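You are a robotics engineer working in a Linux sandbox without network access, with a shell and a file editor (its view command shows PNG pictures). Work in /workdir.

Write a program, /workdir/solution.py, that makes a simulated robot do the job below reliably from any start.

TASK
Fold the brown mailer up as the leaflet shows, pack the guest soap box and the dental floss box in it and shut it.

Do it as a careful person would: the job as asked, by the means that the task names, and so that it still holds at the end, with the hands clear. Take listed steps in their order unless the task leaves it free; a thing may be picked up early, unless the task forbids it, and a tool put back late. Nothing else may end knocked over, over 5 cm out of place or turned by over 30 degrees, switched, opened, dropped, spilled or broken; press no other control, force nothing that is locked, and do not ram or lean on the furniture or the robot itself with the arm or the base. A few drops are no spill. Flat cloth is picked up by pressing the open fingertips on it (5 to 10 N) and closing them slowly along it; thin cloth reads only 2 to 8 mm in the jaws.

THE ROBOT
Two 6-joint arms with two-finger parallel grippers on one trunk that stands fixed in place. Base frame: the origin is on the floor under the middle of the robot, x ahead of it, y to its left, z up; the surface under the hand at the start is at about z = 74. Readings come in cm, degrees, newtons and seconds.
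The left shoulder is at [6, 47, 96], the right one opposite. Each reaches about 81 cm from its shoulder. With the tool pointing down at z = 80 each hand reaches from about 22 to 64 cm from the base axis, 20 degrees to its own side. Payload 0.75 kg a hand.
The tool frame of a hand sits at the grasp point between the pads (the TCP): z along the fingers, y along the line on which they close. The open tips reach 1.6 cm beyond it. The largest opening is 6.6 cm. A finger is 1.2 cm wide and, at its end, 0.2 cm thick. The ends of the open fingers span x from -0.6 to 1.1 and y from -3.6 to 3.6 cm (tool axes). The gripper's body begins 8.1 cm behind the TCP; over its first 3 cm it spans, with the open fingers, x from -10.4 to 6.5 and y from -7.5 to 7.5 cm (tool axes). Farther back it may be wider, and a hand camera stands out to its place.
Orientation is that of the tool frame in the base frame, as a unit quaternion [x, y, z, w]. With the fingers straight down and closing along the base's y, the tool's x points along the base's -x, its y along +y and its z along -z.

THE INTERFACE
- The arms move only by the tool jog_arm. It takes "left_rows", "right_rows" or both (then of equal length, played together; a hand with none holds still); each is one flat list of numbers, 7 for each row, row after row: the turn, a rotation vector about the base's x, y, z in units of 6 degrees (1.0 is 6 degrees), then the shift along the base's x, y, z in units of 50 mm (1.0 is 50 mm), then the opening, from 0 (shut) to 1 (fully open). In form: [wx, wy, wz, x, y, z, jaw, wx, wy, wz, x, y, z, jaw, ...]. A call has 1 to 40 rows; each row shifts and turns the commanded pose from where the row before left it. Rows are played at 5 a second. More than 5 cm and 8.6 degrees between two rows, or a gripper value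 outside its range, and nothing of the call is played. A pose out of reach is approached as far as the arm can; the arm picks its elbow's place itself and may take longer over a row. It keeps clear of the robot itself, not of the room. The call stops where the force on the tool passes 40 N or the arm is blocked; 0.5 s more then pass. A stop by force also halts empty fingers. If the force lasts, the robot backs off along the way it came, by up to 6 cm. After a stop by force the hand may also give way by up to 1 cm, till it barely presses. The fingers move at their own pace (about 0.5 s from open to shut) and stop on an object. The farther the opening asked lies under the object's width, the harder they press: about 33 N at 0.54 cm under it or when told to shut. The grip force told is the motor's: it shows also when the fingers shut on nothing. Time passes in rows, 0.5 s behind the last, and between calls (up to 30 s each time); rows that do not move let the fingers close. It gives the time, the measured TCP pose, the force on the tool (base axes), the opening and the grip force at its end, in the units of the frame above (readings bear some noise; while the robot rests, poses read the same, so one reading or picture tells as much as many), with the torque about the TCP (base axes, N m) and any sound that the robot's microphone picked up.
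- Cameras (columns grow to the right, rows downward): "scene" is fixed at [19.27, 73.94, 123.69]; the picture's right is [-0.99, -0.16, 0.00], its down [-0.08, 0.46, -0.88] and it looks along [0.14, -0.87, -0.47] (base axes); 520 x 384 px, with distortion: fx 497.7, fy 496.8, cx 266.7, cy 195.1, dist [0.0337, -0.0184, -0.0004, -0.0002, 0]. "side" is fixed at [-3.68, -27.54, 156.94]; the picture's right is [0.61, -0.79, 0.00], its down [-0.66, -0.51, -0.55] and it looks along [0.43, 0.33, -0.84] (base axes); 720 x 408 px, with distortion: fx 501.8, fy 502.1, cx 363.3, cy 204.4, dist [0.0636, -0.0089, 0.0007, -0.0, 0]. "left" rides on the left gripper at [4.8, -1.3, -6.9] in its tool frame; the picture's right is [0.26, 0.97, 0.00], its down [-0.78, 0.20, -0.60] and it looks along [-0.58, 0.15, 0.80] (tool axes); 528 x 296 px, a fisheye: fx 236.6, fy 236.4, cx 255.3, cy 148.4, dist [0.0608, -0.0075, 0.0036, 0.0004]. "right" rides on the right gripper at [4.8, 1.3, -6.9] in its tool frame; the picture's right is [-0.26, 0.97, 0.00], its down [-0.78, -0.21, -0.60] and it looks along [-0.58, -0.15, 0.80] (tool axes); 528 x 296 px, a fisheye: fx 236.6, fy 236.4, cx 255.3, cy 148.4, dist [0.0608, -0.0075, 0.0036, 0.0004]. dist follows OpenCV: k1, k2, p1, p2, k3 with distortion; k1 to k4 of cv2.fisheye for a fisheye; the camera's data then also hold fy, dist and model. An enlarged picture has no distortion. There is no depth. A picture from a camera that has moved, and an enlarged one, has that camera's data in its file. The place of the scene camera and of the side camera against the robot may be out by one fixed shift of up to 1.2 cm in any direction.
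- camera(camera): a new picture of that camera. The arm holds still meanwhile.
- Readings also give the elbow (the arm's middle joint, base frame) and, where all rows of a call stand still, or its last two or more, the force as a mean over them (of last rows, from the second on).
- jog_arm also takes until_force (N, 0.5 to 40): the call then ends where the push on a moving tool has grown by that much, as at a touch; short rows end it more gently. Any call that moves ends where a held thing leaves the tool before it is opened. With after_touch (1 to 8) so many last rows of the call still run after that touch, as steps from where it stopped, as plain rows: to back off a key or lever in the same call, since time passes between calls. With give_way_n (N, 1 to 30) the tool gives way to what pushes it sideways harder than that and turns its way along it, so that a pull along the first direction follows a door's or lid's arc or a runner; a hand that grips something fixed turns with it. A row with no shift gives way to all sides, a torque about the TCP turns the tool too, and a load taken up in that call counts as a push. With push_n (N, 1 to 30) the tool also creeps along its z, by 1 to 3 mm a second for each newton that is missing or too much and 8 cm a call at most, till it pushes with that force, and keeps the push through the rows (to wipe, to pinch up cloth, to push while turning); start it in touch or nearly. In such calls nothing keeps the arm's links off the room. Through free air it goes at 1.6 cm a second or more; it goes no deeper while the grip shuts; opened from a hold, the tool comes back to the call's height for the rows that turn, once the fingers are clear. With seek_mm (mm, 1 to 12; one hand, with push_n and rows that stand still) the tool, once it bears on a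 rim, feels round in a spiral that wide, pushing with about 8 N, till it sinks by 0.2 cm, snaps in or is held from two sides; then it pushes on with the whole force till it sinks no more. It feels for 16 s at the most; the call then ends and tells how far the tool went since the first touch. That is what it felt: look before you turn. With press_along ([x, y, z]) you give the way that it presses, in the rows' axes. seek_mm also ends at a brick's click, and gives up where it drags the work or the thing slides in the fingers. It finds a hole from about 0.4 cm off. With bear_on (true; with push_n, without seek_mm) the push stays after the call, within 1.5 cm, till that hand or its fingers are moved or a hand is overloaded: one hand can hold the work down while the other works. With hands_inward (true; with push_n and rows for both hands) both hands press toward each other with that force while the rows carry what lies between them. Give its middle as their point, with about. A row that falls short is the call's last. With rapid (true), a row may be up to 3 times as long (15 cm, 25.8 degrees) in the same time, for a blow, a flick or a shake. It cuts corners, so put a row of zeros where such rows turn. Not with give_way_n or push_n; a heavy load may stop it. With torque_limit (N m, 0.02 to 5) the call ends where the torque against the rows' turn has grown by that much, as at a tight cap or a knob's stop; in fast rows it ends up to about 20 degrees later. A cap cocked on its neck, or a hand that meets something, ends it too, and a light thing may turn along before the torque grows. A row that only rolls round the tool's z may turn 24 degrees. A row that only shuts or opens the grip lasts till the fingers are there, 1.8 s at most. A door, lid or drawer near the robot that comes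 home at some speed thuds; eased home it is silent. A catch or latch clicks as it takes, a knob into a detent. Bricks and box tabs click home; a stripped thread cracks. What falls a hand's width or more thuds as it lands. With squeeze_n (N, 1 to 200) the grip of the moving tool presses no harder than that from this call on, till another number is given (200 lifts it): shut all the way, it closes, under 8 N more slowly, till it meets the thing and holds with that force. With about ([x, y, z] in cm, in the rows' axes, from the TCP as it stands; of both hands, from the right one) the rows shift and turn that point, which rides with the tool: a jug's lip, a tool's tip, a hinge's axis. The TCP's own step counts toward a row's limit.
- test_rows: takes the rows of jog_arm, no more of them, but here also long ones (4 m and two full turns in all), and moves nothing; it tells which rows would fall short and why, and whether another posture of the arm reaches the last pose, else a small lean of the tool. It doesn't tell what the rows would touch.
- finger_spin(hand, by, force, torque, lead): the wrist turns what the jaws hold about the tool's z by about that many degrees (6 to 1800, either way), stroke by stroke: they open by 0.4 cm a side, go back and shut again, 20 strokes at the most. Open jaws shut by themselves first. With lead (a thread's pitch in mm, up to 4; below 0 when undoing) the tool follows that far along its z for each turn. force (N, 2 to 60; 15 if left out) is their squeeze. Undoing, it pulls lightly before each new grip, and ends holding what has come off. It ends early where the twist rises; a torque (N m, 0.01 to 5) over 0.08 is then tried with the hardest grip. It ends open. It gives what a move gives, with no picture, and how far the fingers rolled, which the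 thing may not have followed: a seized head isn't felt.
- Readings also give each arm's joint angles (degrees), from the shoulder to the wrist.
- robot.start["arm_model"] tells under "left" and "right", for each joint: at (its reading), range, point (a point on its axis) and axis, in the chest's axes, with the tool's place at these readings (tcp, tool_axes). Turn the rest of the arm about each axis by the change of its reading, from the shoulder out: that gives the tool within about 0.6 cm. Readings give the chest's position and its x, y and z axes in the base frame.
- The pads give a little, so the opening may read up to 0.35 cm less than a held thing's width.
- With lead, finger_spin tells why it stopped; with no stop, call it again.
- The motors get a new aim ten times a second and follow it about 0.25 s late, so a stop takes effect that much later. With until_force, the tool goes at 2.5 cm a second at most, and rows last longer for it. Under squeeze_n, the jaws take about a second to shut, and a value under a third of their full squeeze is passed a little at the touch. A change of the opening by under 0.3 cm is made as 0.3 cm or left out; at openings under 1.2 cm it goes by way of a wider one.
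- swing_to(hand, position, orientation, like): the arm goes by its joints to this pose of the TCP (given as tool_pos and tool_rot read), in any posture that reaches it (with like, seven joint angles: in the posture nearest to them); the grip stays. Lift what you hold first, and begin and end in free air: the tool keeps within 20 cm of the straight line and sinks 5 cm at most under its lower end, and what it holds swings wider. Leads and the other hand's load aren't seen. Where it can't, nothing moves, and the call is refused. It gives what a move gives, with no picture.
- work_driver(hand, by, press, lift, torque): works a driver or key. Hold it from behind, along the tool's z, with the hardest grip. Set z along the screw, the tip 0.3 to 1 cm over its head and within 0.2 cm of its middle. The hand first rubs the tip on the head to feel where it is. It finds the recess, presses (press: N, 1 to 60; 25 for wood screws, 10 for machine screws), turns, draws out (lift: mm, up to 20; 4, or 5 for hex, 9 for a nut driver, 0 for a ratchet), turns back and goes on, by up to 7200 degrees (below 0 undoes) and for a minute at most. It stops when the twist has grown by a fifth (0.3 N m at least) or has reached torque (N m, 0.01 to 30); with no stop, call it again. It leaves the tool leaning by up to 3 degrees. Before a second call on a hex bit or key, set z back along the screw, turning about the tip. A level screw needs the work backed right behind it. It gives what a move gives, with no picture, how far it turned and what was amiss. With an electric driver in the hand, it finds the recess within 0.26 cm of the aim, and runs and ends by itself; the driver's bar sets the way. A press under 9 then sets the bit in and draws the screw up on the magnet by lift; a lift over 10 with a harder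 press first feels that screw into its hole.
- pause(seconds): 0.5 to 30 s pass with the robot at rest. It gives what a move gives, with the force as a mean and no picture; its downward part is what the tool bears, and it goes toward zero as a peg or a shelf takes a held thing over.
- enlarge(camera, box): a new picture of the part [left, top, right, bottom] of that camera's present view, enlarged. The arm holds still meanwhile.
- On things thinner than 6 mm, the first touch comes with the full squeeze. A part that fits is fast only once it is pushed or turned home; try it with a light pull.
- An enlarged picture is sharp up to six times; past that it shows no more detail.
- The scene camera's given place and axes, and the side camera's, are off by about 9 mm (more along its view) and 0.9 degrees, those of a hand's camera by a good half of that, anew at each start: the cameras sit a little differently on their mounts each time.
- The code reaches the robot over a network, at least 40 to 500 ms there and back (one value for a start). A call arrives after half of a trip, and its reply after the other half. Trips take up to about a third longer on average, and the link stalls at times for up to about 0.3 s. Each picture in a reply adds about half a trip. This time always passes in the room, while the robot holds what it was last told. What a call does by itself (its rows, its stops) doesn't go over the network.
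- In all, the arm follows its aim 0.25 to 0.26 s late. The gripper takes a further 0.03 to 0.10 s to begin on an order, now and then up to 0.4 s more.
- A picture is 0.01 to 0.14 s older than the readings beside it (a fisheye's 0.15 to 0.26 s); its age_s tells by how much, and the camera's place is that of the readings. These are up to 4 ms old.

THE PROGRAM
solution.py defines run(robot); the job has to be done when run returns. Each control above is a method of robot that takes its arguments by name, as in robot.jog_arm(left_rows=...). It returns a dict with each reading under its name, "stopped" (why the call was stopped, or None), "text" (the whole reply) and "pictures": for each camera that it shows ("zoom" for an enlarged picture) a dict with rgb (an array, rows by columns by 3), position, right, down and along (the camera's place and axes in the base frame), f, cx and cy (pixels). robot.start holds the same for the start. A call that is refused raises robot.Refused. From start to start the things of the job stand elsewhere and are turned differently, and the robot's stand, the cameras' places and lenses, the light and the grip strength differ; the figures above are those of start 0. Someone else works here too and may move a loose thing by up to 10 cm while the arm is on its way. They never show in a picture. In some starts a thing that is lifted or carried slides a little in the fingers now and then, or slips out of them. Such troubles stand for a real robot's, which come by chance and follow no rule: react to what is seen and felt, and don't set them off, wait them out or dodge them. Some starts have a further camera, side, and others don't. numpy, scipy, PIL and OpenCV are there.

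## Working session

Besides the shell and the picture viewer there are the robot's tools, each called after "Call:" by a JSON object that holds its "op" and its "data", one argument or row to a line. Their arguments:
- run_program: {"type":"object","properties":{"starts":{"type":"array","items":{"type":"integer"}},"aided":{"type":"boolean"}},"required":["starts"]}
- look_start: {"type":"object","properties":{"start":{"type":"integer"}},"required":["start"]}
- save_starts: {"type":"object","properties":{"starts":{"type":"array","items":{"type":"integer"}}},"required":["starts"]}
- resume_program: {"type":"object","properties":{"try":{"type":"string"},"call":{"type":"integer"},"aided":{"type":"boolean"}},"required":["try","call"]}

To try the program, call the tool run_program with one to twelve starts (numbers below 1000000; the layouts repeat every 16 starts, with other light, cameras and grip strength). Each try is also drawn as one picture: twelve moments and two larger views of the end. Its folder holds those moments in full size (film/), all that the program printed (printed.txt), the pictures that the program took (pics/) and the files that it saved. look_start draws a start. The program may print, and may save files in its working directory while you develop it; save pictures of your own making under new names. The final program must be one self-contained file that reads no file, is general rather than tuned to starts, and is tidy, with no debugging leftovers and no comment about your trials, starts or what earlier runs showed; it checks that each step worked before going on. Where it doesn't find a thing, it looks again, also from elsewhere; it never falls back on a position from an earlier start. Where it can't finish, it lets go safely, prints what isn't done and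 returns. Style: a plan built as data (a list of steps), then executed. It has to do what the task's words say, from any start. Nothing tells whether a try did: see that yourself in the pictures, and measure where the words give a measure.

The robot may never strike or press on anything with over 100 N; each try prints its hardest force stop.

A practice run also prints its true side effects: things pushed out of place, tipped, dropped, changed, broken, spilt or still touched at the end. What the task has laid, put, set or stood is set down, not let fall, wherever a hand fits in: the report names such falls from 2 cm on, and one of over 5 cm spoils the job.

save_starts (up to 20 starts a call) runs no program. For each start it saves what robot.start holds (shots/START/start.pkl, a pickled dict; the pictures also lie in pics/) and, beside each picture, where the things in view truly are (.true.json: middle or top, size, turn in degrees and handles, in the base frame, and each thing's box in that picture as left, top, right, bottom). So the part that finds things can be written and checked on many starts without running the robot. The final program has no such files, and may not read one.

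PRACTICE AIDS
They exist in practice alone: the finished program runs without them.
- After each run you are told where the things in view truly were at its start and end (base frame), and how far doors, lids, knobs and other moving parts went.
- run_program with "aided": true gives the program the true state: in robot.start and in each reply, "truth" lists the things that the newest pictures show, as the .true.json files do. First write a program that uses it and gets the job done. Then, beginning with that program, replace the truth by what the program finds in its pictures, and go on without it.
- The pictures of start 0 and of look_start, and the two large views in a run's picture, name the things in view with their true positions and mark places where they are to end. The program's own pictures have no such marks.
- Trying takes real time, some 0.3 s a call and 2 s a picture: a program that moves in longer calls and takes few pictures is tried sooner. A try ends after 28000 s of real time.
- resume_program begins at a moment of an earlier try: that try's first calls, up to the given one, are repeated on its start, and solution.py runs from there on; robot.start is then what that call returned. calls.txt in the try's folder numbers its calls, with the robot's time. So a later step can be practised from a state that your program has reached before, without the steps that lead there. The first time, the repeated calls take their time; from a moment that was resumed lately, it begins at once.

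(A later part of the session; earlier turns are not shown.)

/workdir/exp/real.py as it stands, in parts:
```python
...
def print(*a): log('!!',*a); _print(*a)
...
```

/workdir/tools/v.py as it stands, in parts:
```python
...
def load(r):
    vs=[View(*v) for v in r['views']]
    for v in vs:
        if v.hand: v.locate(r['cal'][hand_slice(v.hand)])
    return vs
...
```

```bash
cd /workdir && cat sim/lsim.py; cat exp/real.py
```

```text
# local replica of the robot + mailer, for prototyping only
import numpy as np, mujoco, cv2, pickle, sys
from scipy.spatial import ConvexHull
exec(open('/workdir/src/a_model.py').read())
LAY={0:(27.7,3.2,-115,43,25.8,35.5,-22.6),1:(32.8,1,-114,45.9,35.8,29.4,-27.3),2:(34.9,-9.3,-129,39.8,27.1,32.8,-36.1),3:(43.6,0.8,-157,67.2,34.4,26.8,-20),4:(28,-10.1,-110,40.8,23.8,49.5,-33.3),5:(33.5,3.7,-78,43.1,23.4,38.7,-28.7),6:(32.1,-5,-96,46.5,18.6,26.6,-31.5),7:(30.2,-1.9,-87,42.1,24.3,35.5,-29.1),8:(33.1,7.1,-77,53.9,39,34.6,-19.8),9:(34.1,-5.6,-97,51.6,15.1,39.5,-30.1),10:(32.9,-10.9,-54,41.5,24.1,32.9,-35.7),11:(34.4,-5.4,-62,41.8,21.6,37.5,-50.4),12:(34.1,-6.1,-87,43.4,26.5,46.2,-27),13:(37.3,-2.1,-58,39.4,23.9,35.4,-27),14:(36.5,-8.7,-126,43.9,28.7,46.5,-39.4),15:(37.5,-8,-113,44.5,18,40.9,-38.6),
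 -1:(33,0,-90,46,38,44,-38)}
def S(v,k=0.01): return ' '.join('%.6g'%(x*k) for x in np.ravel(v))
class Refused(Exception): pass
class Sim:
    Refused=Refused
    def __init__(s,layout=-1,seed=0,noise=1.0,**kw):
        rng=s.rng=np.random.default_rng(seed); s.noise=noise; U=lambda a,b:(a+b)/2+(rng.uniform(a,b)-(a+b)/2)*(noise>0)
        P=s.P=dict(k=U(1.2,1.8),mu_f=U(0.8,1.1),mu_c=U(0.55,0.9),mu_t=U(0.33,0.55),set1=U(0.55,0.62),dens=U(0.04,0.06),sag=U(0.175,0.215)); P.update(kw)
        L=LAY[layout]; meshes=[]; s.shapes={}
        def geom(V,col,extra=''):
            n='g%d'%len(meshes); V=np.asarray(V,float); meshes.append(''); s.shapes[n]=(V,col)
            lo,hi=V.min(0),V.max(0)
            if len(V)==8 and np.all((np.abs(V-lo)<1e-9)|(np.abs(V-hi)<1e-9)): return f'<geom name="{n}" type="box" pos="{S((lo+hi)/2)}" size="{S((hi-lo)/2)}" {extra}/>'
            meshes[-1]=f'<mesh name="{n}" vertex="{S(V)}"/>'
            return f'<geom name="{n}" type="mesh" mesh="{n}" {extra}/>'
        arms='';act='';eq='';ex=''
        s.K=np.array([84,270,210,90,150,30.]); FR=np.array([0.25,2.0,1.55,0.1,0.2,0.06]); s.play=np.array([0.03,0.34,0.05,0.12,0.1,0.1])*U(0.7,1.3)
        for h,sg in SIDE.items():
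            z=-sg; fr=FR*U(0.85,1.15); D=s.K*0.07; A=[0.3,0.4,0.3,0.05,0.08,0.02]; col=(60,60,64) if sg>0 else (75,60,60)
            J=lambda i,ax:f'<joint name="{h}{i}" axis="{ax}" frictionloss="{fr[i]}" damping="{D[i]}" armature="{A[i]}" solimpfriction="0.999 0.9999 0.001" solreffriction="0.004 1"/>'
            ct=f'contype="{2 if sg>0 else 4}" conaffinity="{5 if sg>0 else 3}" priority="2"'; c2=ct+' friction="0.6"'
            I=lambda m,p:f'<inertial pos="{S(p)}" mass="{m}" diaginertia="{m*.003} {m*.003} {m*.003}"/>'
            e=rot_y(ELBOW_BEND)[:,2]*UPPER_ARM; parts=hand_parts(h,0)
            fing=''.join(f'<body name="{h}_finger{i}" gravcomp="1">{I(0.05,(0,0,-5))}<joint name="{h}f{i}" type="slide" axis="0 {d} 0" range="-0.001 0.033" damping="150" armature="1"/>{geom(parts[i],col,ct+" condim=%r friction=%r"%("4","%g 0.001"%P["mu_f"]))}</body>' for i,d in((0,1),(1,-1)))
            arms+=f'''<body name="{h}_waist" pos="{S(shoulder(h))}" gravcomp="1">{I(.5,(0,0,0))}{J(0,f"0 0 {z}")}<body name="{h}_upper" gravcomp="1">{I(.8,e*.6)}{J(1,"0 1 0")}{geom(np.vstack([corners((-2,2),(-3,3),(0,)),corners((-2,2),(-3,3),(0,))+e]),col,c2)}
<body name="{h}_fore" pos="{S(e)}" gravcomp="1">{I(.4,(0,0,12))}{J(2,"0 1 0")}{geom(corners((-2,2),(-2.5,2.5),(0,20)),col,c2)}<body name="{h}_roll" pos="0 0 0.30" gravcomp="1">{I(.3,(0,0,-4))}{J(3,f"0 0 {z}")}{geom(corners((-2,2),(-3.5,3.5),(-10,1.5)),col,c2)}
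<body name="{h}_wrist" gravcomp="1">{I(.2,(0,0,4))}{J(4,"0 1 0")}{geom(corners((-3.7,1.7),(-2.5,2.5),(0,3)),col,c2)}<body name="{h}_hand" pos="0 0 {WRIST_TO_TCP/100}" gravcomp="1">{I(.5,(0,0,-11))}{J(5,f"0 0 {z}")}{"".join(geom(p,col,c2) for p in parts[2:])}{fing}</body></body></body></body></body></body>'''
            act+=''.join(f'<position joint="{h}{i}" kp="{s.K[i]}"/>' for i in range(6))+f'<position joint="{h}f0" kp="24000" forcerange="-66 66"/>'
            eq+=f'<joint joint1="{h}f0" joint2="{h}f1" solref="0.004 1" solimp="0.99 0.999 0.001"/>'
        cc=f'density="{P["dens"]/CARD*1000}" friction="{P["mu_c"]}"'
        def slab(poly,col=(190,150,100)): return geom([(u,v,z) for u,v in poly for z in(0,CARD)],col,cc)
        rect=lambda a,b,c,d:[(a,c),(b,c),(b,d),(a,d)]
        def body(n):
            p=PANELS[n]; kids=''.join(body(k) for k in PANELS if PANELS[k]['parent']==n)
            if n=='bottom':
                g=slab(rect(-5.15,5.15,-8,8))+''.join(slab(rect(*r)) for t in(1,-1) for r in((-5.15,-1.07,t*8,t*8.82),(1.07,5.15,t*8,t*8.82),(-1.07,1.07,t*8.44,t*8.82)))
                return f'<body name="bottom" pos="{S((L[0],L[1],74.001))}" euler="0 0 {np.radians(L[2]+90)}"><joint name="m" type="free" armature="0.00002"/>{g}{kids}</body>'
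            o=p['outline']; on=np.abs((o-p['pivot'][:2])@np.array([-p['axis'][1],p['axis'][0]]))<1e-6; ln=np.ptp(o[on]@p['axis'][:2]); k=P['k']*ln/100
            col=(205,140,90) if 'ear' in n else (200,170,90) if 'wing' in n or n=='tuck' else (175,150,115) if 'inner' in n else (190,150,100)
            if n!='front': g=slab(o,col)
            if n=='front': g=slab(rect(-10.9,-5.15,1.15,8.49))+slab(rect(-10.9,-5.15,-1.15,-8.49))+slab(rect(-10.0,-5.15,-1.15,1.15))
            if 'inner' in n: t=np.sign(o[0,1]); g+=slab(rect(-.9,.9,t*20.85,t*21.15),col)
            return f'<body name="{n}"><joint name="{n}" pos="{S(p["pivot"])}" axis="{S(p["axis"],1)}" range="{np.radians(-10 if n=="lid" else -90)} {np.radians(160)}" stiffness="{k}" damping="{k*0.03}" frictionloss="{k*0.023}" armature="0.00002" solimplimit="0.99 0.999 0.001" solreflimit="0.004 1" solimpfriction="0.99 0.999 0.001" solreffriction="0.004 1"/>{g}{kids}</body>'
        items=''
        for n,xy,sz,m,col in(('soap',L[3:5],(6.8,4.4,1.8),0.04,(235,150,180)),('floss',L[5:7],(5.2,4,1.7),0.018,(110,170,235))):
            items+=f'<body name="{n}" pos="{S((*xy,74+sz[2]/2))}" euler="0 0 {rng.uniform(-3,3)}"><freejoint name="{n}"/>{geom(corners(*[(-a/2,a/2) for a in sz]),col,"mass=%r friction=%r"%(str(m),"0.5"))}</body>'
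        lx=P.get('leaf',L[0]+31)
        world=f'<geom name="table" type="plane" pos="0 0 0.74" size="2 2 .1" friction="{P["mu_t"]}" priority="1"/>'+geom(corners((20,85),(-60,60),(72,74)),(105,135,105),'contype="0" conaffinity="0"')
        world+='<body name="platform">'+geom(corners((-10,17.5),(-60,60),(60,84)),(90,90,90),'contype="0" conaffinity="6"')+'</body><body name="leaflet">'+geom([(lx+a+(z-74)*0.45,y,z) for a in(0,.5) for y in(-21,21) for z in(74,101)],(230,230,220))+'</body>'
        mail=body('bottom')
        for h in SIDE: ex+=f'<exclude body1="{h} outer" body2="{h} inner"/>' if P.get('exc') else ''
        xml=f'''<mujoco><compiler angle="radian"/><option timestep="0.002" integrator="implicitfast" cone="elliptic" impratio="10"><flag multiccd="enable"/></option>
<default><geom solref="0.005 1" solimp="0.98 0.999 0.0005"/></default><asset>{"".join(meshes)}</asset><worldbody>{world}{arms}{mail}{items}</worldbody><contact>{ex}</contact><equality>{eq}</equality><actuator>{act}</actuator></mujoco>'''
        m=s.m=mujoco.MjModel.from_xml_string(xml); d=s.d=mujoco.MjData(m)
        s.qa={h:m.joint(h+'0').qposadr[0] for h in SIDE}; s.ca={'left':0,'right':7}; s.ha=np.array([m.joint(n).qposadr[0] for n in CREASES])
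        s.hj=np.array([m.joint(n).id for n in CREASES]); s.k0=m.jnt_stiffness[s.hj].copy()
        s.off={h:rng.normal(0,1,6)*np.array([.08,.06,.08,.15,.15,.3])*noise for h in SIDE}
        s.st=dict(cmd={},q={},jaw={},lag={},back={},grip={},sq={},hist={})
        for h,p in(('left',(39.6,24.7,104)),('right',(39,-14.7,97.7))):
            s.st['cmd'][h]=(np.array(p),rot_y(180)); q=inverse(h,*s.st['cmd'][h])[0][0]; s.st['q'][h]=q; s.st['jaw'][h]=1.; s.st['lag'][h]=q.copy(); s.st['back'][h]=q.copy(); s.st['grip'][h]=0.033; s.st['sq'][h]=33; s.st['hist'][h]=[np.r_[q,1]]*6
            d.qpos[s.qa[h]:s.qa[h]+8]=np.r_[np.radians(q+s.off[h]),.033,.033]
        s.film=[]; s.events={}; s.tag=''; s.maxF=0; s.calls=0; s.faces=None
        mujoco.mj_forward(m,d); s.wait(1); s.start=s.read()
    def save(s): return dict(st=pickle.dumps(s.st),qpos=s.d.qpos.copy(),qvel=s.d.qvel.copy(),spring=s.m.qpos_spring.copy(),t=s.d.time,ctrl=s.d.ctrl.copy())
    def load(s,z): s.st=pickle.loads(z['st']); s.d.qpos[:]=z['qpos']; s.d.qvel[:]=z['qvel']; s.m.qpos_spring[:]=z['spring']; s.d.time=z['t']; s.d.ctrl[:]=z['ctrl']; s.film=[]; mujoco.mj_forward(s.m,s.d)
    def sag(s,h):
        d=s.d; w=d.body(h+'_roll').xpos; t=d.body(h+'_hand').xipos; e=d.body(h+'_fore').xpos; o=shoulder(h)/100; a=unit((w-o)[:2])
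        return np.r_[0,s.P['sag']*9.81*((0.82*(e-o)+0.45*(w-o)+0.8*(t-o))[:2]@a),0,0,0,0]
    def tick(s):
        st=s.st; d=s.d; m=s.m
        for h in SIDE:
            H=st['hist'][h]; H.append(np.r_[st['q'][h],st['jaw'][h]]); a=H.pop(0)
            st['lag'][h]+=(a[:6]-st['lag'][h])*0.3; st['back'][h]=np.clip(st['back'][h],st['lag'][h]-s.play,st['lag'][h]+s.play)
            c=s.ca[h]; d.ctrl[c:c+6]=np.radians(st['back'][h]+s.off[h]+s.sag(h))
            st['grip'][h]+=np.clip(a[6]*0.033-(0.002 if a[6]<0.01 else 0)-st['grip'][h],-.0013,.0013); d.ctrl[c+6]=st['grip'][h]; m.actuator_forcerange[c+6]=(-2*min(33,st['sq'][h]),66)
        mujoco.mj_step(m,d,10)
        q=d.qpos[s.ha]; r=m.qpos_spring[s.ha]; g=np.where(q>=0,1,-1); th=s.P['set1']*(np.abs(q)-0.17)*1.08; r=r*g
        r=np.maximum(r,np.minimum(th,0.85*th)); m.qpos_spring[s.ha]=g*np.minimum(r+np.maximum(0,th-r)*0.02/3.5,np.abs(q)+0.135)
        st['most']=np.maximum(st.get('most',0),np.abs(q)); m.jnt_stiffness[s.hj]=s.k0*np.interp(st['most'],(0.25,0.5,0.9),(3.2,1.5,1))
        n=int(round(d.time/0.02))
        if n%10==0: s.film.append((d.time,s.tag,d.qpos.copy()))
        if n%5==0:
            f=np.zeros(6); B=m.geom_bodyid[d.contact.geom]
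            for i in np.nonzero((B>2).any(1)&(B<19).any(1)&((B>2)&(B<19)).any(1))[0]:
                a,b=m.body(B[i,0]).name,m.body(B[i,1]).name; mujoco.mj_contactForce(m,d,i,f)
                k=(s.tag,)+tuple(sorted((a.rstrip('01'),b.rstrip('01')))); e=s.events.setdefault(k,[d.time,0]); e[1]=max(e[1],f[0])
    def wait(s,t):
        for _ in range(int(round(t/0.02))): s.tick()
    def joints(s,h): return np.degrees(s.d.qpos[s.qa[h]:s.qa[h]+6])-s.off[h]
    def wrench(s,h):
        q=s.joints(h); p,R,ax,pt=forward(h,q); a=s.qa[h]; tau=-s.d.actuator_force[s.ca[h]:s.ca[h]+6]+s.m.dof_damping[a:a+6]*s.d.qvel[a:a+6]
        Jt=np.c_[np.cross(ax,(p-pt)/100),ax*0.1]; w=np.linalg.solve(Jt.T@Jt+1e-4*np.eye(6),Jt.T@tau); return w[:3],w[3:]*0.1
    def read(s,stopped=None):
        r=dict(clock=s.d.time,stopped=stopped,text='',pictures={})
        for h in SIDE:
            q=s.joints(h); p,R,_,_=forward(h,q); F,T=s.wrench(h); a=s.qa[h]
            r.update({h+'_tool_pos':p.round(2).tolist(),h+'_tool_rot':Rotation.from_matrix(R).as_quat().round(3).tolist(),h+'_wrist_force':(F+s.rng.normal(0,.4,3)).round(1).tolist(),h+'_wrist_torque':T.round(2).tolist(),h+'_grip_width':round(max(0,s.d.qpos[a+6:a+8].sum()*100),2),h+'_gripper_force':round(abs(s.d.actuator_force[s.ca[h]+6])/2,1),h+'_joint angles':np.insert(q,2,0).round(1).tolist()})
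        return r
    def aim(s,h,p,R):
        sets,short=inverse(h,p,R); q0=s.st['q'][h]; q=min((q0+wrap(q-q0) for q in sets),key=lambda q:np.abs(q-q0).sum()); qc=np.clip(q,JOINT_LOW-3,JOINT_HIGH+3)
        if short>0.05 or np.abs(q-qc).max()>0.5: e=s.events.setdefault((s.tag,h,'LIMIT%d'%(np.abs(q-qc).argmax() if short<=0.05 else 9)),[s.d.time,0]); e[1]=max(e[1],short,np.abs(q-qc).max())
        return qc
    def pause(s,seconds): s.wait(seconds+0.2); return s.read()
    def jog_arm(s,left_rows=None,right_rows=None,squeeze_n=None):
        rows={h:np.reshape(r,(-1,7)) for h,r in(('left',left_rows),('right',right_rows)) if r is not None}; s.calls+=1
        n={len(r) for r in rows.values()}; assert len(n)==1; n=n.pop(); assert 1<=n<=40
        for r in rows.values():
            if np.linalg.norm(r[:,:3],axis=1).max()*6>8.6 or np.linalg.norm(r[:,3:6],axis=1).max()>1 or r[:,6].min()<0 or r[:,6].max()>1: raise Refused('row too long')
        s.wait(0.1); st=s.st; stopped=None
        for h in rows:
            if squeeze_n: st['sq'][h]=squeeze_n
        for i in range(n):
            q0={h:st['q'][h].copy() for h in rows}; q1={}
            for h,r in rows.items():
                p,R=st['cmd'][h]; st['cmd'][h]=(p+r[i,3:6]*5,from_rotvec(r[i,:3]*6)@R); q1[h]=s.aim(h,st['cmd'][h][0]+s.rng.normal(0,.06,3)*s.noise,from_rotvec(s.rng.normal(0,.25,3)*s.noise)@st['cmd'][h][1]) if np.abs(r[i,:6]).max()>1e-3 else q0[h]; st['jaw'][h]=r[i,6]
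            N=max(10,int(max(np.abs(q1[h]-q0[h]).max() for h in rows)/2.5))
            for k in range(N):
                for h in rows: st['q'][h]=q0[h]+(q1[h]-q0[h])*(k+1)/N
                s.tick()
                if k%5==4:
                    for h in rows:
                        F=np.linalg.norm(s.wrench(h)[0]); s.maxF=max(s.maxF,F)
                        if F>40: stopped=f'stopped in row {i+1} ({h} hand): the force on the tool passed its limit'
                if stopped: break
            if stopped:
                s.events[(s.tag,'STOP',stopped[:32])]=[s.d.time,40]
                for h in SIDE: q=s.joints(h)-s.sag(h); st['q'][h]=q; st['cmd'][h]=forward(h,q)[:2]
                break
        s.wait(0.5); r=s.read(stopped); s.wait(0.1); return r
    def swing_to(s,hand,position,orientation,like=None):
        st=s.st; st['cmd'][hand]=(np.array(position),Rotation.from_quat(orientation).as_matrix()); q0=st['q'][hand].copy()
        if like is not None: st['q'][hand]=np.delete(like,2)
        q1=s.aim(hand,*st['cmd'][hand]); N=max(15,int(np.abs(q1-q0).max()))
        for k in range(N): st['q'][hand]=q0+(q1-q0)*(k+1)/N; s.tick()
        s.wait(0.7); return s.read()
    def truth(s):
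        b=s.d.body('bottom'); R=b.xmat.reshape(3,3)
        return np.r_[b.xpos[:2]*100,np.degrees(np.arctan2(R[1,0],R[0,0])),np.degrees(s.d.qpos[s.ha])]
    def item(s,n):
        b=s.d.body(n); R=b.xmat.reshape(3,3); return np.r_[b.xpos*100,np.degrees(np.arctan2(R[1,0],R[0,0])),np.degrees(np.arccos(min(1,R[2,2])))]
    def render(s,qpos,at,az,el,half,W=330,H=280):
        m=s.m
        if s.faces is None:
            s.faces=[]; s.d2=mujoco.MjData(m)
            for n,(V,col) in s.shapes.items():
                E=np.unique(ConvexHull(V).equations.round(4),axis=0); fs=[]
                for e in E:
                    i=np.nonzero(np.abs(V@e[:3]+e[3])<0.02)[0]; fs.append((e[:3],i))
                s.faces.append((m.geom(n).bodyid[0],V,np.array(col),fs))
        d=s.d2; d.qpos[:]=qpos; mujoco.mj_kinematics(m,d)
        f=-vec(cos(az)*cos(el),sin(az)*cos(el),sin(el)); r=vec(-sin(az),cos(az),0); C=np.stack([r,np.cross(f,r),f],1); k=W/2/half
        W2,H2,k=W*2,H*2,k*2; im=np.full((H2,W2,3),235,np.uint8); Z=np.full((H2,W2),1e9,np.float32)
        for b,V,col,fs in s.faces:
            if b in(1,2) and (f[0]>0.3 if b==1 else f[0]<-0.3): continue
            R=d.xmat[b].reshape(3,3); X=((V@R.T+d.xpos[b]*100)-at)@C*k+(W2/2,H2/2,0)
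            for n,i in fs:
                nw=R@n; n=nw@C
                if n[2]>-1e-3: continue
                x=X[i]; lo=np.maximum(np.floor(x[:,:2].min(0)),0).astype(int); hi=np.minimum(np.ceil(x[:,:2].max(0))+1,(W2,H2)).astype(int)
                if (hi<=lo).any(): continue
                M=np.zeros((hi[1]-lo[1],hi[0]-lo[0]),np.uint8); poly=cv2.convexHull(((x[:,:2]-lo)*8).round().astype(np.int32)); cv2.fillConvexPoly(M,poly,1,shift=3); cv2.polylines(M,[poly],True,2,1,shift=3)
                z=np.clip(x[0,2]-(n[0]*(np.arange(lo[0],hi[0],dtype=np.float32)-x[0,0])[None]+n[1]*(np.arange(lo[1],hi[1],dtype=np.float32)-x[0,1])[:,None])/n[2],x[:,2].min(),x[:,2].max())
                Zs=Z[lo[1]:hi[1],lo[0]:hi[0]]; w=(M>0)&(z<Zs); Zs[w]=z[w]; c=np.minimum(255,col*(0.75+0.25*nw@vec(.3,.45,.84)-0.25*n[2])); I=im[lo[1]:hi[1],lo[0]:hi[0]]; I[w]=c; I[w&(M==2)]=c*0.45
        return cv2.resize(im,(W,H),interpolation=cv2.INTER_AREA)
if __name__=='__main__':
    import time
    s=Sim(); t=time.time(); s.wait(5); print(time.time()-t,s.d.ncon,s.start,[s.m.body(i).name for i in range(s.m.nbody)])
    t=time.time(); im=s.render(s.d.qpos,vec(35,0,80),200,30,45,800,500); print(time.time()-t); cv2.imwrite('/workdir/view/a.png',im[...,::-1])


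# ======== practice harness
import pickle,base64,time,traceback
from scipy.optimize import least_squares
np.set_printoptions(precision=2,suppress=True,linewidth=200)
_log=open('log.txt','w')
def ab(n): return ''.join(w[0] for w in n.split()) if ' ' in n else n
def short(t,ref=None,lim=2.5): return 'M %.1f %.1f %.1f | '%tuple(t[:3])+' '.join('%s=%.0f'%(ab(n),a) for i,(n,a) in enumerate(zip(CREASES,t[3:])) if abs(a-(0 if ref is None else ref[3+i]))>lim)
NAMES={'back wall':'back','front wall':'front','lid':'lid','tuck flap':'tuck',**{f'{s} {a}':f'{s} {b}' for s in SIDE for a,b in(('outer wall','outer'),('wall top','top'),('inner wall','inner'),('back ear','back ear'),('front ear','front ear'),('lid wing','wing'))}}
CENTRE={n:(lambda m:(m['m10']/m['m00'],m['m01']/m['m00']))(cv2.moments(p['outline'].astype(np.float32))) for n,p in PANELS.items()}
class Spy:
    def __init__(s,robot): s.robot=robot; s.n=0; s.start=robot.start; s.Refused=robot.Refused; s.true=Mailer(0,0,0); s.things={}; s.scene=robot.start.get('pictures',{}).get('scene'); s.t=0; s.fresh=set(); s.note(robot.start); s.shown=s.true.state*0
    def note(s,r):
        t=r.get('truth') or []; s.t=r.get('clock',s.t)
        seen={}
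        for x in (t['things'] if isinstance(t,dict) else t):
            n=x['name'].replace('brown mailer ',''); s.things[n]=x
            if n=='brown mailer': s.true.state[:3]=(*x['centre'][:2],wrap(x['yaw']+90))
            if n in NAMES and 'now' in x: s.true[NAMES[n]]=x['now']; s.fresh.add(NAMES[n]); seen[NAMES[n]]=x['centre']
        lost=[c for c in CREASES if c not in seen and any(carried_by(c,n) for n in seen)]
        if lost and r.get('pictures'):
            was=np.array([s.true[c] for c in lost])
            def res(a):
                for c,v in zip(lost,a): s.true[c]=v
                return np.concatenate([s.true.point(n,*CENTRE[n])-c for n,c in seen.items()]+[(a-was)*0.004])
            if np.abs(res(was)).max()>0.35: res(least_squares(res,was).x)
    def __getattr__(s,name):
        def f(**k):
            r=getattr(s.robot,name)(**k); s.n+=1; s.note(r)
            if r.get('stopped'): log('   STOP call',s.n,r['stopped'])
            if name not in('camera','enlarge'):
                for l in r['text'].split('\n'):
                    if l and not re.match(r'(left|right)(_tool|_wrist|_grip|_joint|_elbow|_mean| joints)|chest|clock|stop',l): log('   TXT call',s.n,l[:200])
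            return r
        return f
    def zoom(s,P,half):
        p=s.scene; H,W=p['rgb'].shape[:2]; u,v=View(p).project(P); k=half*p['f']/np.linalg.norm(P-p['position'])
        a=min(k*W/H,W/2); k=a*H/W; u=np.clip(u,a,W-a); v=np.clip(v,k,H-k)
        return s.enlarge(camera='scene',box=[int(u-a),int(v-k),int(u+a),int(v+k)])
    def peek(s,tag,wide=True,views=(),guess=None):
        if not s.things: return
        if wide: s.fresh=set(); s.zoom(s.true.at(0,0,7),14)
        if 'left front ear' not in s.fresh and 40<s.true['front'] and s.true['left inner']<60: s.zoom(s.true.point('left front ear',-9,9),1.5)
        if not {'lid','tuck','left wing'}<=s.fresh and s.true['back']>40: s.zoom(s.true.point('lid',20,7),2.5)
        if s.true['left inner']>60 and s.true['right inner']>60:
            for n in('tuck','left wing','right wing','lid'):
                if n not in s.fresh: s.zoom((guess or s.true).point(n,*CENTRE[n]),1.5)
                for v in views:
                    a,b=v.project((guess or s.true).point(n,*CENTRE[n]))
                    if n not in s.fresh and 16<a<510 and 10<b<285: s.enlarge(camera=v.hand,box=[int(a-15),int(b-9),int(a+15),int(b+9)])
        m=s.things['brown mailer']
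        log('  ',tag,'c%d'%s.n,short(s.true.state,s.shown,LIM),'tilt %s'%m['tilt'] if m['tilt'] else ''); s.shown=np.where(np.abs(s.true.state-s.shown)>LIM,s.true.state,s.shown)
LIM=0.7 if 'fine' in VERBOSE else 2.5
_run=run; _Job=Job; _print=print
def log(*a,**k): _print(*a,file=_log,flush=True,**k)
def print(*a): log('!!',*a); _print(*a)
class Enough(BaseException): pass
def run(robot):
    spy=Spy(robot); job=Job(spy); eyes=job.eyes; record=[]; step=[0,FIRST]; PLAN=make_plan(); tried=Counter()
    if STATE:
        A,J,E,S=pickle.loads(base64.b64decode(STATE))
        for h in SIDE: vars(job.arms[h]).update(A[h]); job.arms[h].read(robot.start); job.arms[h].aim=Aim(**A[h]['aim'])
        vars(job).update(J); vars(eyes).update(E); vars(spy).update(S); job.goods={n:Good(n,*g) for n,g in J.get('goods',{}).items()}
        job.mailer=Mailer(0,0,0); job.mailer.state=job._m; spy.true.state=spy._t; spy.scene['rgb']=np.zeros(spy._shape,np.uint8); spy.camera(camera='scene')
    else:
        for h in SIDE: job.arms.anchor(h)
    def keep(kind,views,**k): record.append(dict(kind=kind,step=step[0],n=step[1],call=spy.n,views=[(v.picture,v.hand,v.reading) for v in views],true=spy.true.state.copy(),things=dict(spy.things),cal=eyes.calibration.copy(),**k))
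    track0,cal0,wait0,spot0,view0,att0=eyes.track,eyes.calibrate,job.arms.wait,eyes.spot,eyes.view,job.attempt
    shown=[job.mailer.state*0]; lastv=[0]
    def view(h): lastv[0]=view0(h); return lastv[0]
    def track(views,guess,*a,**k):
        m,sh=track0(views,guess,*a,**k); keep('track',views,guess=guess.state.copy(),args=(a,k),got=m.state.copy(),fresh=set(spy.fresh))
        err=(m.state-spy.true.state)*np.r_[1,1,1,[c in spy.fresh for c in CREASES]]; spy.fresh=set()
        if sh<0.5 or spy.things and np.any(np.abs(err)>doubts(.5,2,6)): log('      err',short(err,lim=6),'share %.2f'%sh)
        return m,sh
    def spot(hand,name,near=None):
        g=spot0(hand,name,near); keep('spot',[lastv[0]],name=name,near=near); t=spy.things.get(name)
        if not g: log('      spot none',name,near)
        elif t and ('spot' in VERBOSE or np.abs(g.place[:2]-t['centre'][:2]).max()>.7 or abs(wrap(g.heading-t['yaw'],180))>5): log('      spot',g.place[:2].round(1),'err',(g.place[:2]-t['centre'][:2]).round(1),round(wrap(g.heading-t['yaw'],180)))
        return g
    def calibrate(views,guess,*a,**k):
        out=cal0(views,guess,*a,**k); keep('cal',views,guess=guess.state.copy()); log('   cal',out[0].state[:3],'err',out[0].state[:3]-spy.true.state[:3],'share %.2f'%out[1]); return out
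    stroke0=job.arms.stroke
    def stroke(paths,**k):
        stroke0(paths,**k)
        if any(w in PLAN[step[0]].words for w in VERBOSE):
            for h in paths: a=job.arms[h]; log('     ',h[0],'aim',job.mailer.local(a.aim.point),'d',job.mailer.local(a.pose(a.aim.finger).point)-job.mailer.local(a.aim.point),'F',a.force.round(),a.width)
    job.arms.stroke=stroke
    def wait(t):
        wait0(t)
        if t>=1 and any(w in PLAN[step[0]].words for w in VERBOSE): spy.peek('wait')
        spy.fresh=set()
    def attempt(st):
        i=step[0]=[p.words for p in PLAN].index(st.words); tried[i]+=1
        if i>LAST or tried[i]>MOST: raise Enough()
        att0(st); step[1]+=1; m=job.mailer.state
        log('#%d [%d] %s t%.0f c%d'%(step[1],i,st.words.replace('the ',''),spy.t,spy.n),short(m,shown[0],3.5),*[g.place[:2].round(1) for n,g in job.goods.items() if n in st.words],'' if st.done[0](job,*st.done[1:]) else 'UNDONE'); shown[0]=np.where(np.abs(m-shown[0])>3.5,m,shown[0])
        pickle.dump(({h:vars(a)|{'aim':vars(a.aim)} for h,a in job.arms.arms.items()},{k:v for k,v in vars(job).items() if k not in('arms','eyes','mailer','robot','attempt')}|{'_m':job.mailer.state,'goods':{n:(g.place,g.heading) for n,g in job.goods.items()}},dict(calibration=eyes.calibration),dict(n=spy.n,scene={**spy.scene,'rgb':None},_shape=spy.scene['rgb'].shape,_t=spy.true.state)),open('state%d.pkl'%step[1],'wb'))
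    eyes.track,eyes.calibrate,job.arms.wait,eyes.spot,eyes.view,job.attempt=track,calibrate,wait,spot,view,attempt
    try:
        log('LEFT',[s.words for s in work(job,PLAN)][:2]); job.let_go()
    except Enough: pass
    except Exception: log(*[l for l in traceback.format_exc().split('\n') if '^^' not in l and '~~' not in l][-6:],sep='\n')
    pickle.dump(record,open('views.pkl','wb'))

def slow_follow(self, hand, path, settle_at=None, **options):
    self.travel({hand: path})
    if settle_at is not None:
        if settle_at: self.arms.stroke({hand: path[1:settle_at + 1]})
        self.arms.settle(hand)
    rest = path[(settle_at or 0) + 1:]
    if len(rest)<5: return self.arms.stroke({hand: rest}, **options) if rest else None
    for a in rest:
        self.arms.stroke({hand: [a]}, **options); self.arms.robot.peek('x')
        if 'cam' in VERBOSE: self.arms.robot.camera(camera=hand)
if 'slow' in VERBOSE: Job.follow=slow_follow
```

```bash
cd /workdir && grep -v " aim \| err M" runs/056_start1/log.txt | cut -c1-200 | sed -n 1,45p; ls runs/056_start6 runs/056_start6/pics | head -120 | tr '\n' ' '; sed -n 318,350p runs/056_start6/calls.txt | cut -c1-150
```

```text
   cal [ 32.76   1.04 -24.99] err [-0.04  0.04 -0.99] share 0.88
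#1 [0] find mailer t34 c41 M 32.8 1.0 -25.1 |  
#2 [2] slide dental floss box aside t51 c55 M 32.8 1.0 -25.1 |  [ 35.  -34.1] 
#3 [3] line mailer up t61 c63 M 32.1 0.6 -7.7 |  UNDONE
#4 [3] line mailer up t72 c71 M 32.2 0.4 -2.5 |  
#5 [4] lift left back ear t97 c88 M 32.2 0.3 -2.3 | lbe=16 
#6 [5] lift right back ear t126 c106 M 32.3 0.4 -2.8 | rbe=16 
#7 [6] lift back wall t161 c121 M 31.6 -0.2 -5.0 | back=28 lid=4 lbe=28 li=4 rbe=26 ri=4 
   wait c128 M 40.9 0.0 0.0 | back=149 lbe=-38 rbe=-37 tilt 1
#8 [7] stand back wall up t195 c133 M 41.1 0.1 -0.9 | back=86 lbe=-14 rbe=-13 
#9 [9] lift left front ear t234 c152 M 41.2 0.3 -1.5 | lfe=15 
#10 [10] lift right front ear t271 c169 M 41.2 -0.1 -1.3 | lid=0 rfe=14 
#11 [11] lift front wall t304 c183 M 41.7 -0.4 0.5 | front=29 back=82 lfe=23 rfe=23 
#12 [8] square back wall t336 c193 M 41.1 -0.0 0.0 | back=86 
   wait c201 M 41.2 -0.2 -1.0 | front=151 back=84 lbe=-13 lfe=-38 rbe=-12 rfe=-40 tilt 1
#13 [12] stand front wall up t372 c206 M 40.6 -0.3 -0.7 | front=86 lfe=-14 rfe=-15 
#14 [14] turn right front ear in t405 c225 M 40.6 -0.5 -0.6 | rfe=82 
#15 [15] turn right back ear in t425 c234 M 40.7 -0.6 -0.6 | back=82 rbe=83 
#16 [16] lift right side t444 c242 M 40.6 -0.7 -1.1 | ri=10 
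#17 [17] turn left front ear in t478 c261 M 40.5 -0.1 -1.4 | front=82 lfe=83 ro=4 
#18 [18] turn left back ear in t499 c271 M 40.5 -0.1 -1.3 | lbe=84 
#19 [19] lift left side t519 c280 M 40.5 0.1 -0.7 | li=10 rt=-5 ri=6 
#20 [20] roll left side in t564 c299 M 40.4 -0.3 -1.2 | lbe=89 lo=46 lt=42 li=60 rbe=88 UNDONE
   TXT call 305 heard: click
#21 [20] roll left side in t589 c309 M 40.5 -0.4 -1.5 | back=88 lfe=77 lo=91 lt=90 li=90 rfe=87 
   TXT call 323 heard: click
#22 [21] roll right side in t637 c328 M 40.4 -0.1 0.1 | front=89 lfe=89 ro=90 rt=89 ri=89 
#23 [22] pack guest soap box t688 c362 M 40.6 -0.3 0.0 |  [41.1  2.4] 
#24 [23] pack dental floss box t726 c386 M 40.5 -0.3 0.0 |  [40.9 -3.2] 
#25 [24] fold tuck flap t764 c404 M 40.8 0.3 0.8 | tuck=75 lw=4 
#26 [25] bend wings t796 c418 M 41.1 -0.2 1.7 | lbe=93 lw=49 rbe=93 rw=50 rt=94 ri=94 
#27 [26] square wings t820 c429 M 42.1 -0.5 2.5 | front=93 back=92 lbe=85 lw=96 rbe=84 rw=98 
#28 [27] lower lid t858 c449 M 42.2 -0.5 2.4 | front=86 lid=40 lbe=89 rbe=89 rw=91 rt=89 ri=89 
   TXT call 450 left hand out of reach, approached as far as the arm can: row 6 (row 6: the arm can't take that pose from this posture; short by 1.5 cm and 7.0 degrees)
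!! Trouble with "shut the lid": a pose was out of reach
#29 [28] shut lid t873 c457 M 42.2 -0.3 2.6 |  UNDONE
#30 [28] shut lid t921 c486 M 42.0 -0.2 2.5 | lid=93 
LEFT []
runs/056_start6: calls.txt film film.png log.txt pics printed.txt solution.py state1.pkl state10.pkl state11.pkl state12.pkl state13.pkl state14.pkl state15.pkl state16.pkl state17.pkl state18.pkl state19.pkl state2.pkl state20.pkl state21.pkl state22.pkl state3.pkl state4.pkl state5.pkl state6.pkl state7.pkl state8.pkl state9.pkl views.pkl  runs/056_start6/pics: 000_left.json 000_left.png 000_right.json 000_right.png 000_scene.json 000_scene.png 000_side.json 000_side.png 003_left.json 003_left.png 004_right.json 004_right.png 008_left.json 008_left.png 009_right.json 009_right.png 013_left.json 013_left.png 014_right.json 014_right.png 015_scene.json 015_scene.png 018_left.json 018_left.png 020_right.json 020_right.png 024_left.json 024_left.png 025_right.json 025_right.png 028_left.json 028_left.png 030_right.json 030_right.png 034_left.json 034_left.png 035_right.json 035_right.png 038_left.json 038_left.png 040_right.json 040_right.png 043_left.json 043_left.png 045_right.json 045_right.png 049_left.json 049_left.png 050_right.json 050_right.png 054_left.json 054_left.png 063_left.json 063_left.png 067_left.json 067_left.png 068_right.json 068_right.png 078_left.json 078_left.png 079_right.json 079_right.png 091_left.json 091_left.png 092_right.json 092_right.png 102_left.json 102_left.png 103_right.json 103_right.png 115_left.json 115_left.png 116_right.json 116_right.png 125_left.json 125_left.png 126_right.json 126_right.png 131_left.json 131_left.png 132_right.json 132_right.png 143_left.json 143_left.png 144_right.json 144_right.png 153_zoom.json 318 710.6 s jog_arm
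319 711.8 s jog_arm
320 719.3 s jog_arm
321 721.1 s jog_arm
322 722.2 s jog_arm
323 724.8 s jog_arm
324 725.9 s jog_arm
325 727.4 s pause
326 727.8 s camera
327 728.3 s camera
328 732.0 s jog_arm
329 733.9 s jog_arm
330 735.3 s jog_arm
331 744.2 s jog_arm
332 747.8 s jog_arm
333 752.7 s jog_arm
334 753.9 s jog_arm
335 755.0 s jog_arm
336 758.8 s jog_arm
337 762.2 s jog_arm
338 763.6 s pause
339 764.0 s camera
340 764.6 s camera
341 770.6 s jog_arm
342 772.8 s jog_arm
343 782.1 s jog_arm
344 783.8 s jog_arm
345 784.9 s jog_arm
346 788.7 s jog_arm
347 792.1 s jog_arm
348 793.5 s pause
349 793.9 s camera
350 794.5 s camera
```

```bash
cd /workdir && cat tools/sheet.py | head -30; python3 tools/sheet.py 056_start6 '3[1-5]*' 3 528
```

```text
import sys,glob,os
from PIL import Image,ImageDraw
# sheet.py run pattern cols width [from to step]
run=sys.argv[1]
runs=sorted(glob.glob('/workdir/runs/*'),key=lambda p:int(os.path.basename(p).split('_')[0]))
run=runs[int(run)] if run.startswith('-') else [r for r in runs if int(os.path.basename(r).split('_')[0])==int(run)][0]
fs=sorted(glob.glob(run+'/'+(sys.argv[2] if '/' in sys.argv[2] else 'pics/*'+sys.argv[2]+'*.png')))
c=int(sys.argv[3]); w=int(sys.argv[4])
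if len(sys.argv)>5:
    a=sys.argv[5]
    fs=[fs[int(i)] for i in a.split(',')] if ':' not in a else eval('fs['+a+']')
ims=[Image.open(f).convert('RGB') for f in fs]
ims=[i.resize((w,round(i.height*w/i.width)),Image.LANCZOS) for i in ims]
rows=[ims[i:i+c] for i in range(0,len(ims),c)]
W=Image.new('RGB',(w*c,sum(max(i.height for i in r) for r in rows))); y=0;k=0
d=ImageDraw.Draw(W)
for r in rows:
    for j,i in enumerate(r):
        W.paste(i,(j*w,y)); d.text((j*w+3,y+2),os.path.basename(fs[k])[:-4],fill=(255,255,0)); k+=1
    y+=max(i.height for i in r)
W.save('/workdir/view/a.png'); print(run,len(fs),W.size)Traceback (most recent call last):
  File "/workdir/tools/sheet.py", line 6, in <module>
    run=runs[int(run)] if run.startswith('-') else [r for r in runs if int(os.path.basename(r).split('_')[0])==int(run)][0]
                                                                                                               ~~~^^^^^
ValueError: invalid literal for int() with base 10: '056_start6'
```

View /workdir/view/a.png

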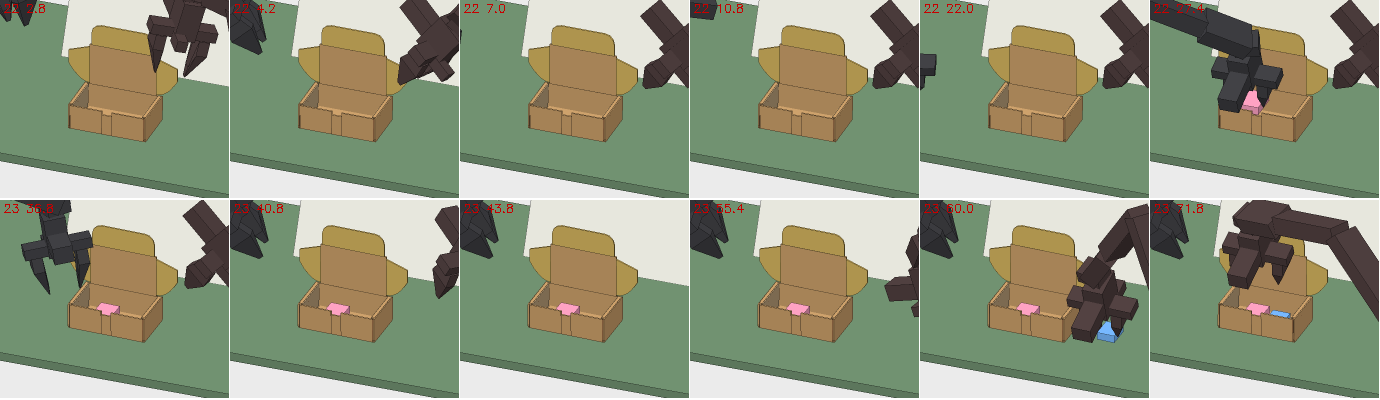

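```bash
cd /workdir && sed -i "s|^run=runs\[int(run)\] if run.startswith('-') else .*|run=runs[int(run)] if run.startswith('-') else [r for r in runs if os.path.basename(r).startswith(run)][0]|" tools/sheet.py && python3 tools/sheet.py 056_start6 'pics/3[1-5]*.png' 3 480
```

```text
/workdir/runs/056_start6 10 (1440, 1076)
```

View /workdir/view/a.png

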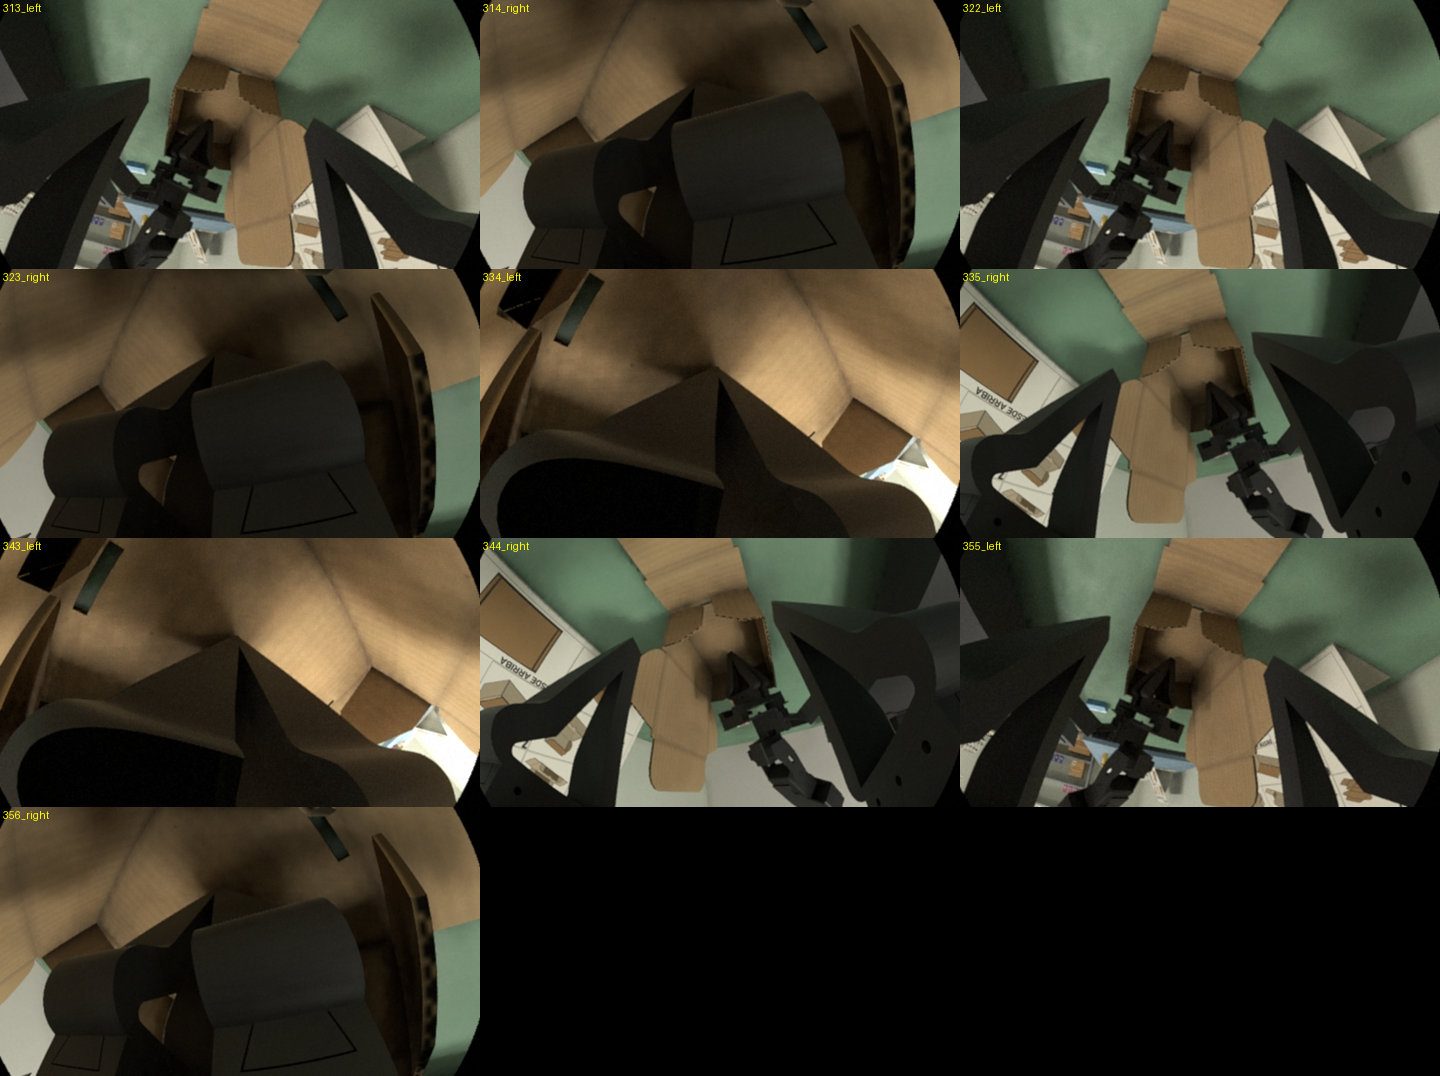

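```bash
cd /workdir && python3 tools/sheet.py 056_start6 'pics/*.png' 2 528 -6:
```

```text
/workdir/runs/056_start6 6 (1056, 888)
```

View /workdir/view/a.png

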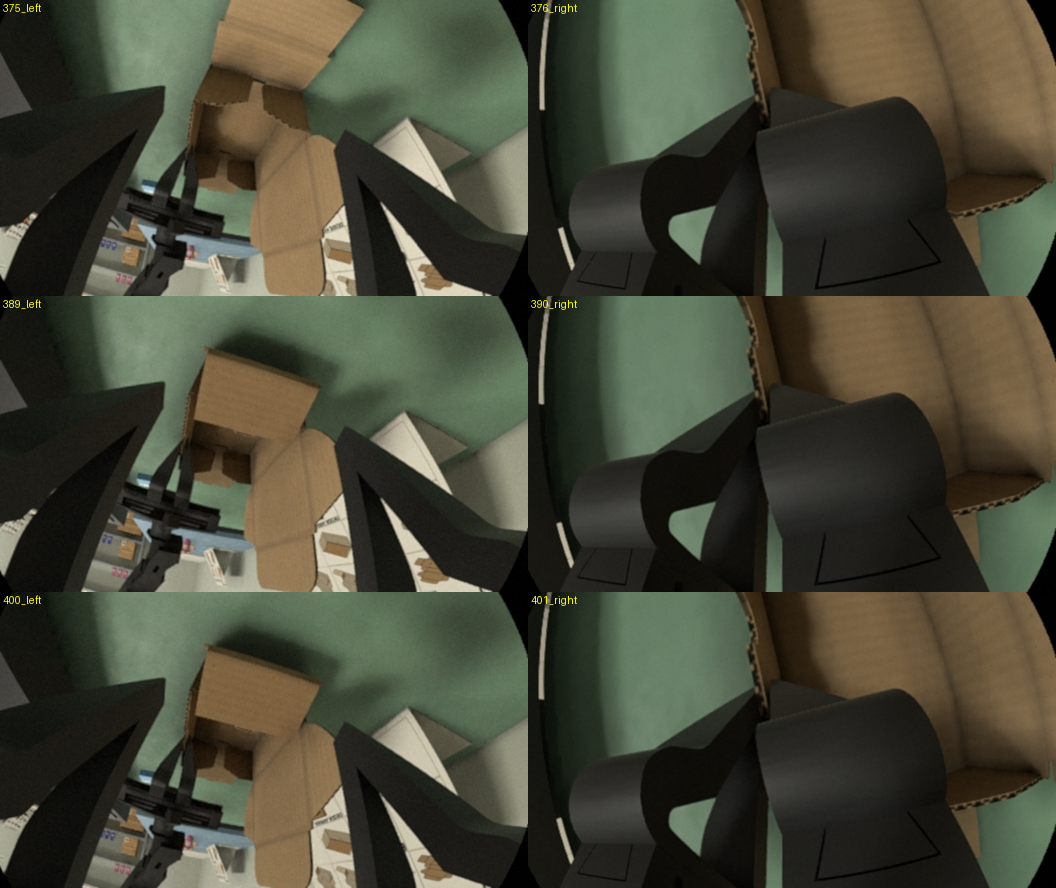

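```bash
cd /workdir && ls shots/1 shots/1/pics | head -20; python3 - <<'EOF'
import json,glob
f=glob.glob('/workdir/shots/1/**/*scene*.true.json',recursive=True)[0]
t=json.load(open(f)); t=t['things'] if isinstance(t,dict) else t
for x in t:
    if 'mailer' in x['name']: print({k:v for k,v in x.items() if k not in('box','centre','size','top')})
EOF
```

```text
shots/1:
pics
start.pkl

shots/1/pics:
000_left.json
000_left.png
000_left.true.json
000_right.json
000_right.png
000_right.true.json
000_scene.json
000_scene.png
000_scene.true.json
000_side.json
000_side.png
000_side.true.json
{'name': 'brown mailer', 'yaw': -114.0, 'tilt': 0, 'foot_top_z': [74.0, 74.3]}
{'name': 'brown mailer inside', 'yaw': -114.0}
{'name': 'brown mailer left front ear', 'handles': [[31.1, 15.4, 74.1]], 'moves': 'turns', 'axis': [0.91, -0.41, 0.0], 'pivot': [28.9, 12.1, 74.1], 'now': -0.0, 'shut_open': [90.0, 0.0]}
{'name': 'brown mailer left outer wall', 'moves': 'turns', 'axis': [0.91, -0.41, 0.0], 'pivot': [36.4, 9.0, 74.1], 'now': -0.0, 'shut_open': [90.0, 0.0]}
{'name': 'brown mailer right wall top', 'moves': 'turns', 'axis': [-0.91, 0.41, 0.0], 'pivot': [26.7, -12.3, 74.1], 'now': -0.0, 'shut_open': [90.0, 0.0]}
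{'name': 'brown mailer left wall top', 'moves': 'turns', 'axis': [0.91, -0.41, 0.0], 'pivot': [38.8, 14.3, 74.1], 'now': -0.0, 'shut_open': [90.0, 0.0]}
{'name': 'brown mailer right inner wall', 'handles': [[24.4, -17.4, 74.1]], 'moves': 'turns', 'axis': [-0.91, 0.41, 0.0], 'pivot': [26.4, -13.0, 74.1], 'now': -0.0, 'shut_open': [90.0, 0.0]}
{'name': 'brown mailer right outer wall', 'moves': 'turns', 'axis': [-0.91, 0.41, 0.0], 'pivot': [29.1, -7.1, 74.1], 'now': -0.0, 'shut_open': [90.0, 0.0]}
{'name': 'brown mailer left inner wall', 'handles': [[41.2, 19.4, 74.1]], 'moves': 'turns', 'axis': [0.91, -0.41, 0.0], 'pivot': [39.1, 14.9, 74.1], 'now': -0.0, 'shut_open': [90.0, 0.0]}
{'name': 'brown mailer right front ear', 'handles': [[20.8, -7.2, 74.1]], 'moves': 'turns', 'axis': [-0.91, 0.41, 0.0], 'pivot': [21.9, -3.4, 74.1], 'now': -0.0, 'shut_open': [90.0, 0.0]}
{'name': 'brown mailer right back ear', 'handles': [[34.5, -13.5, 74.1]], 'moves': 'turns', 'axis': [-0.91, 0.41, 0.0], 'pivot': [36.7, -10.1, 74.1], 'now': 0.0, 'shut_open': [90.0, 0.0]}
{'name': 'brown mailer front wall', 'moves': 'turns', 'axis': [0.41, 0.91, 0.0], 'pivot': [28.1, 3.1, 74.1], 'now': 0.0, 'shut_open': [90.0, 0.0]}
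{'name': 'brown mailer left back ear', 'handles': [[44.8, 9.2, 74.1]], 'moves': 'turns', 'axis': [0.91, -0.41, 0.0], 'pivot': [43.7, 5.3, 74.1], 'now': 0.0, 'shut_open': [90.0, 0.0]}
{'name': 'brown mailer right lid wing', 'handles': [[43.4, -16.8, 74.1]], 'moves': 'turns', 'axis': [-0.91, 0.41, 0.0], 'pivot': [44.0, -12.6, 74.1], 'now': 0.0, 'shut_open': [90.0, 0.0]}
```

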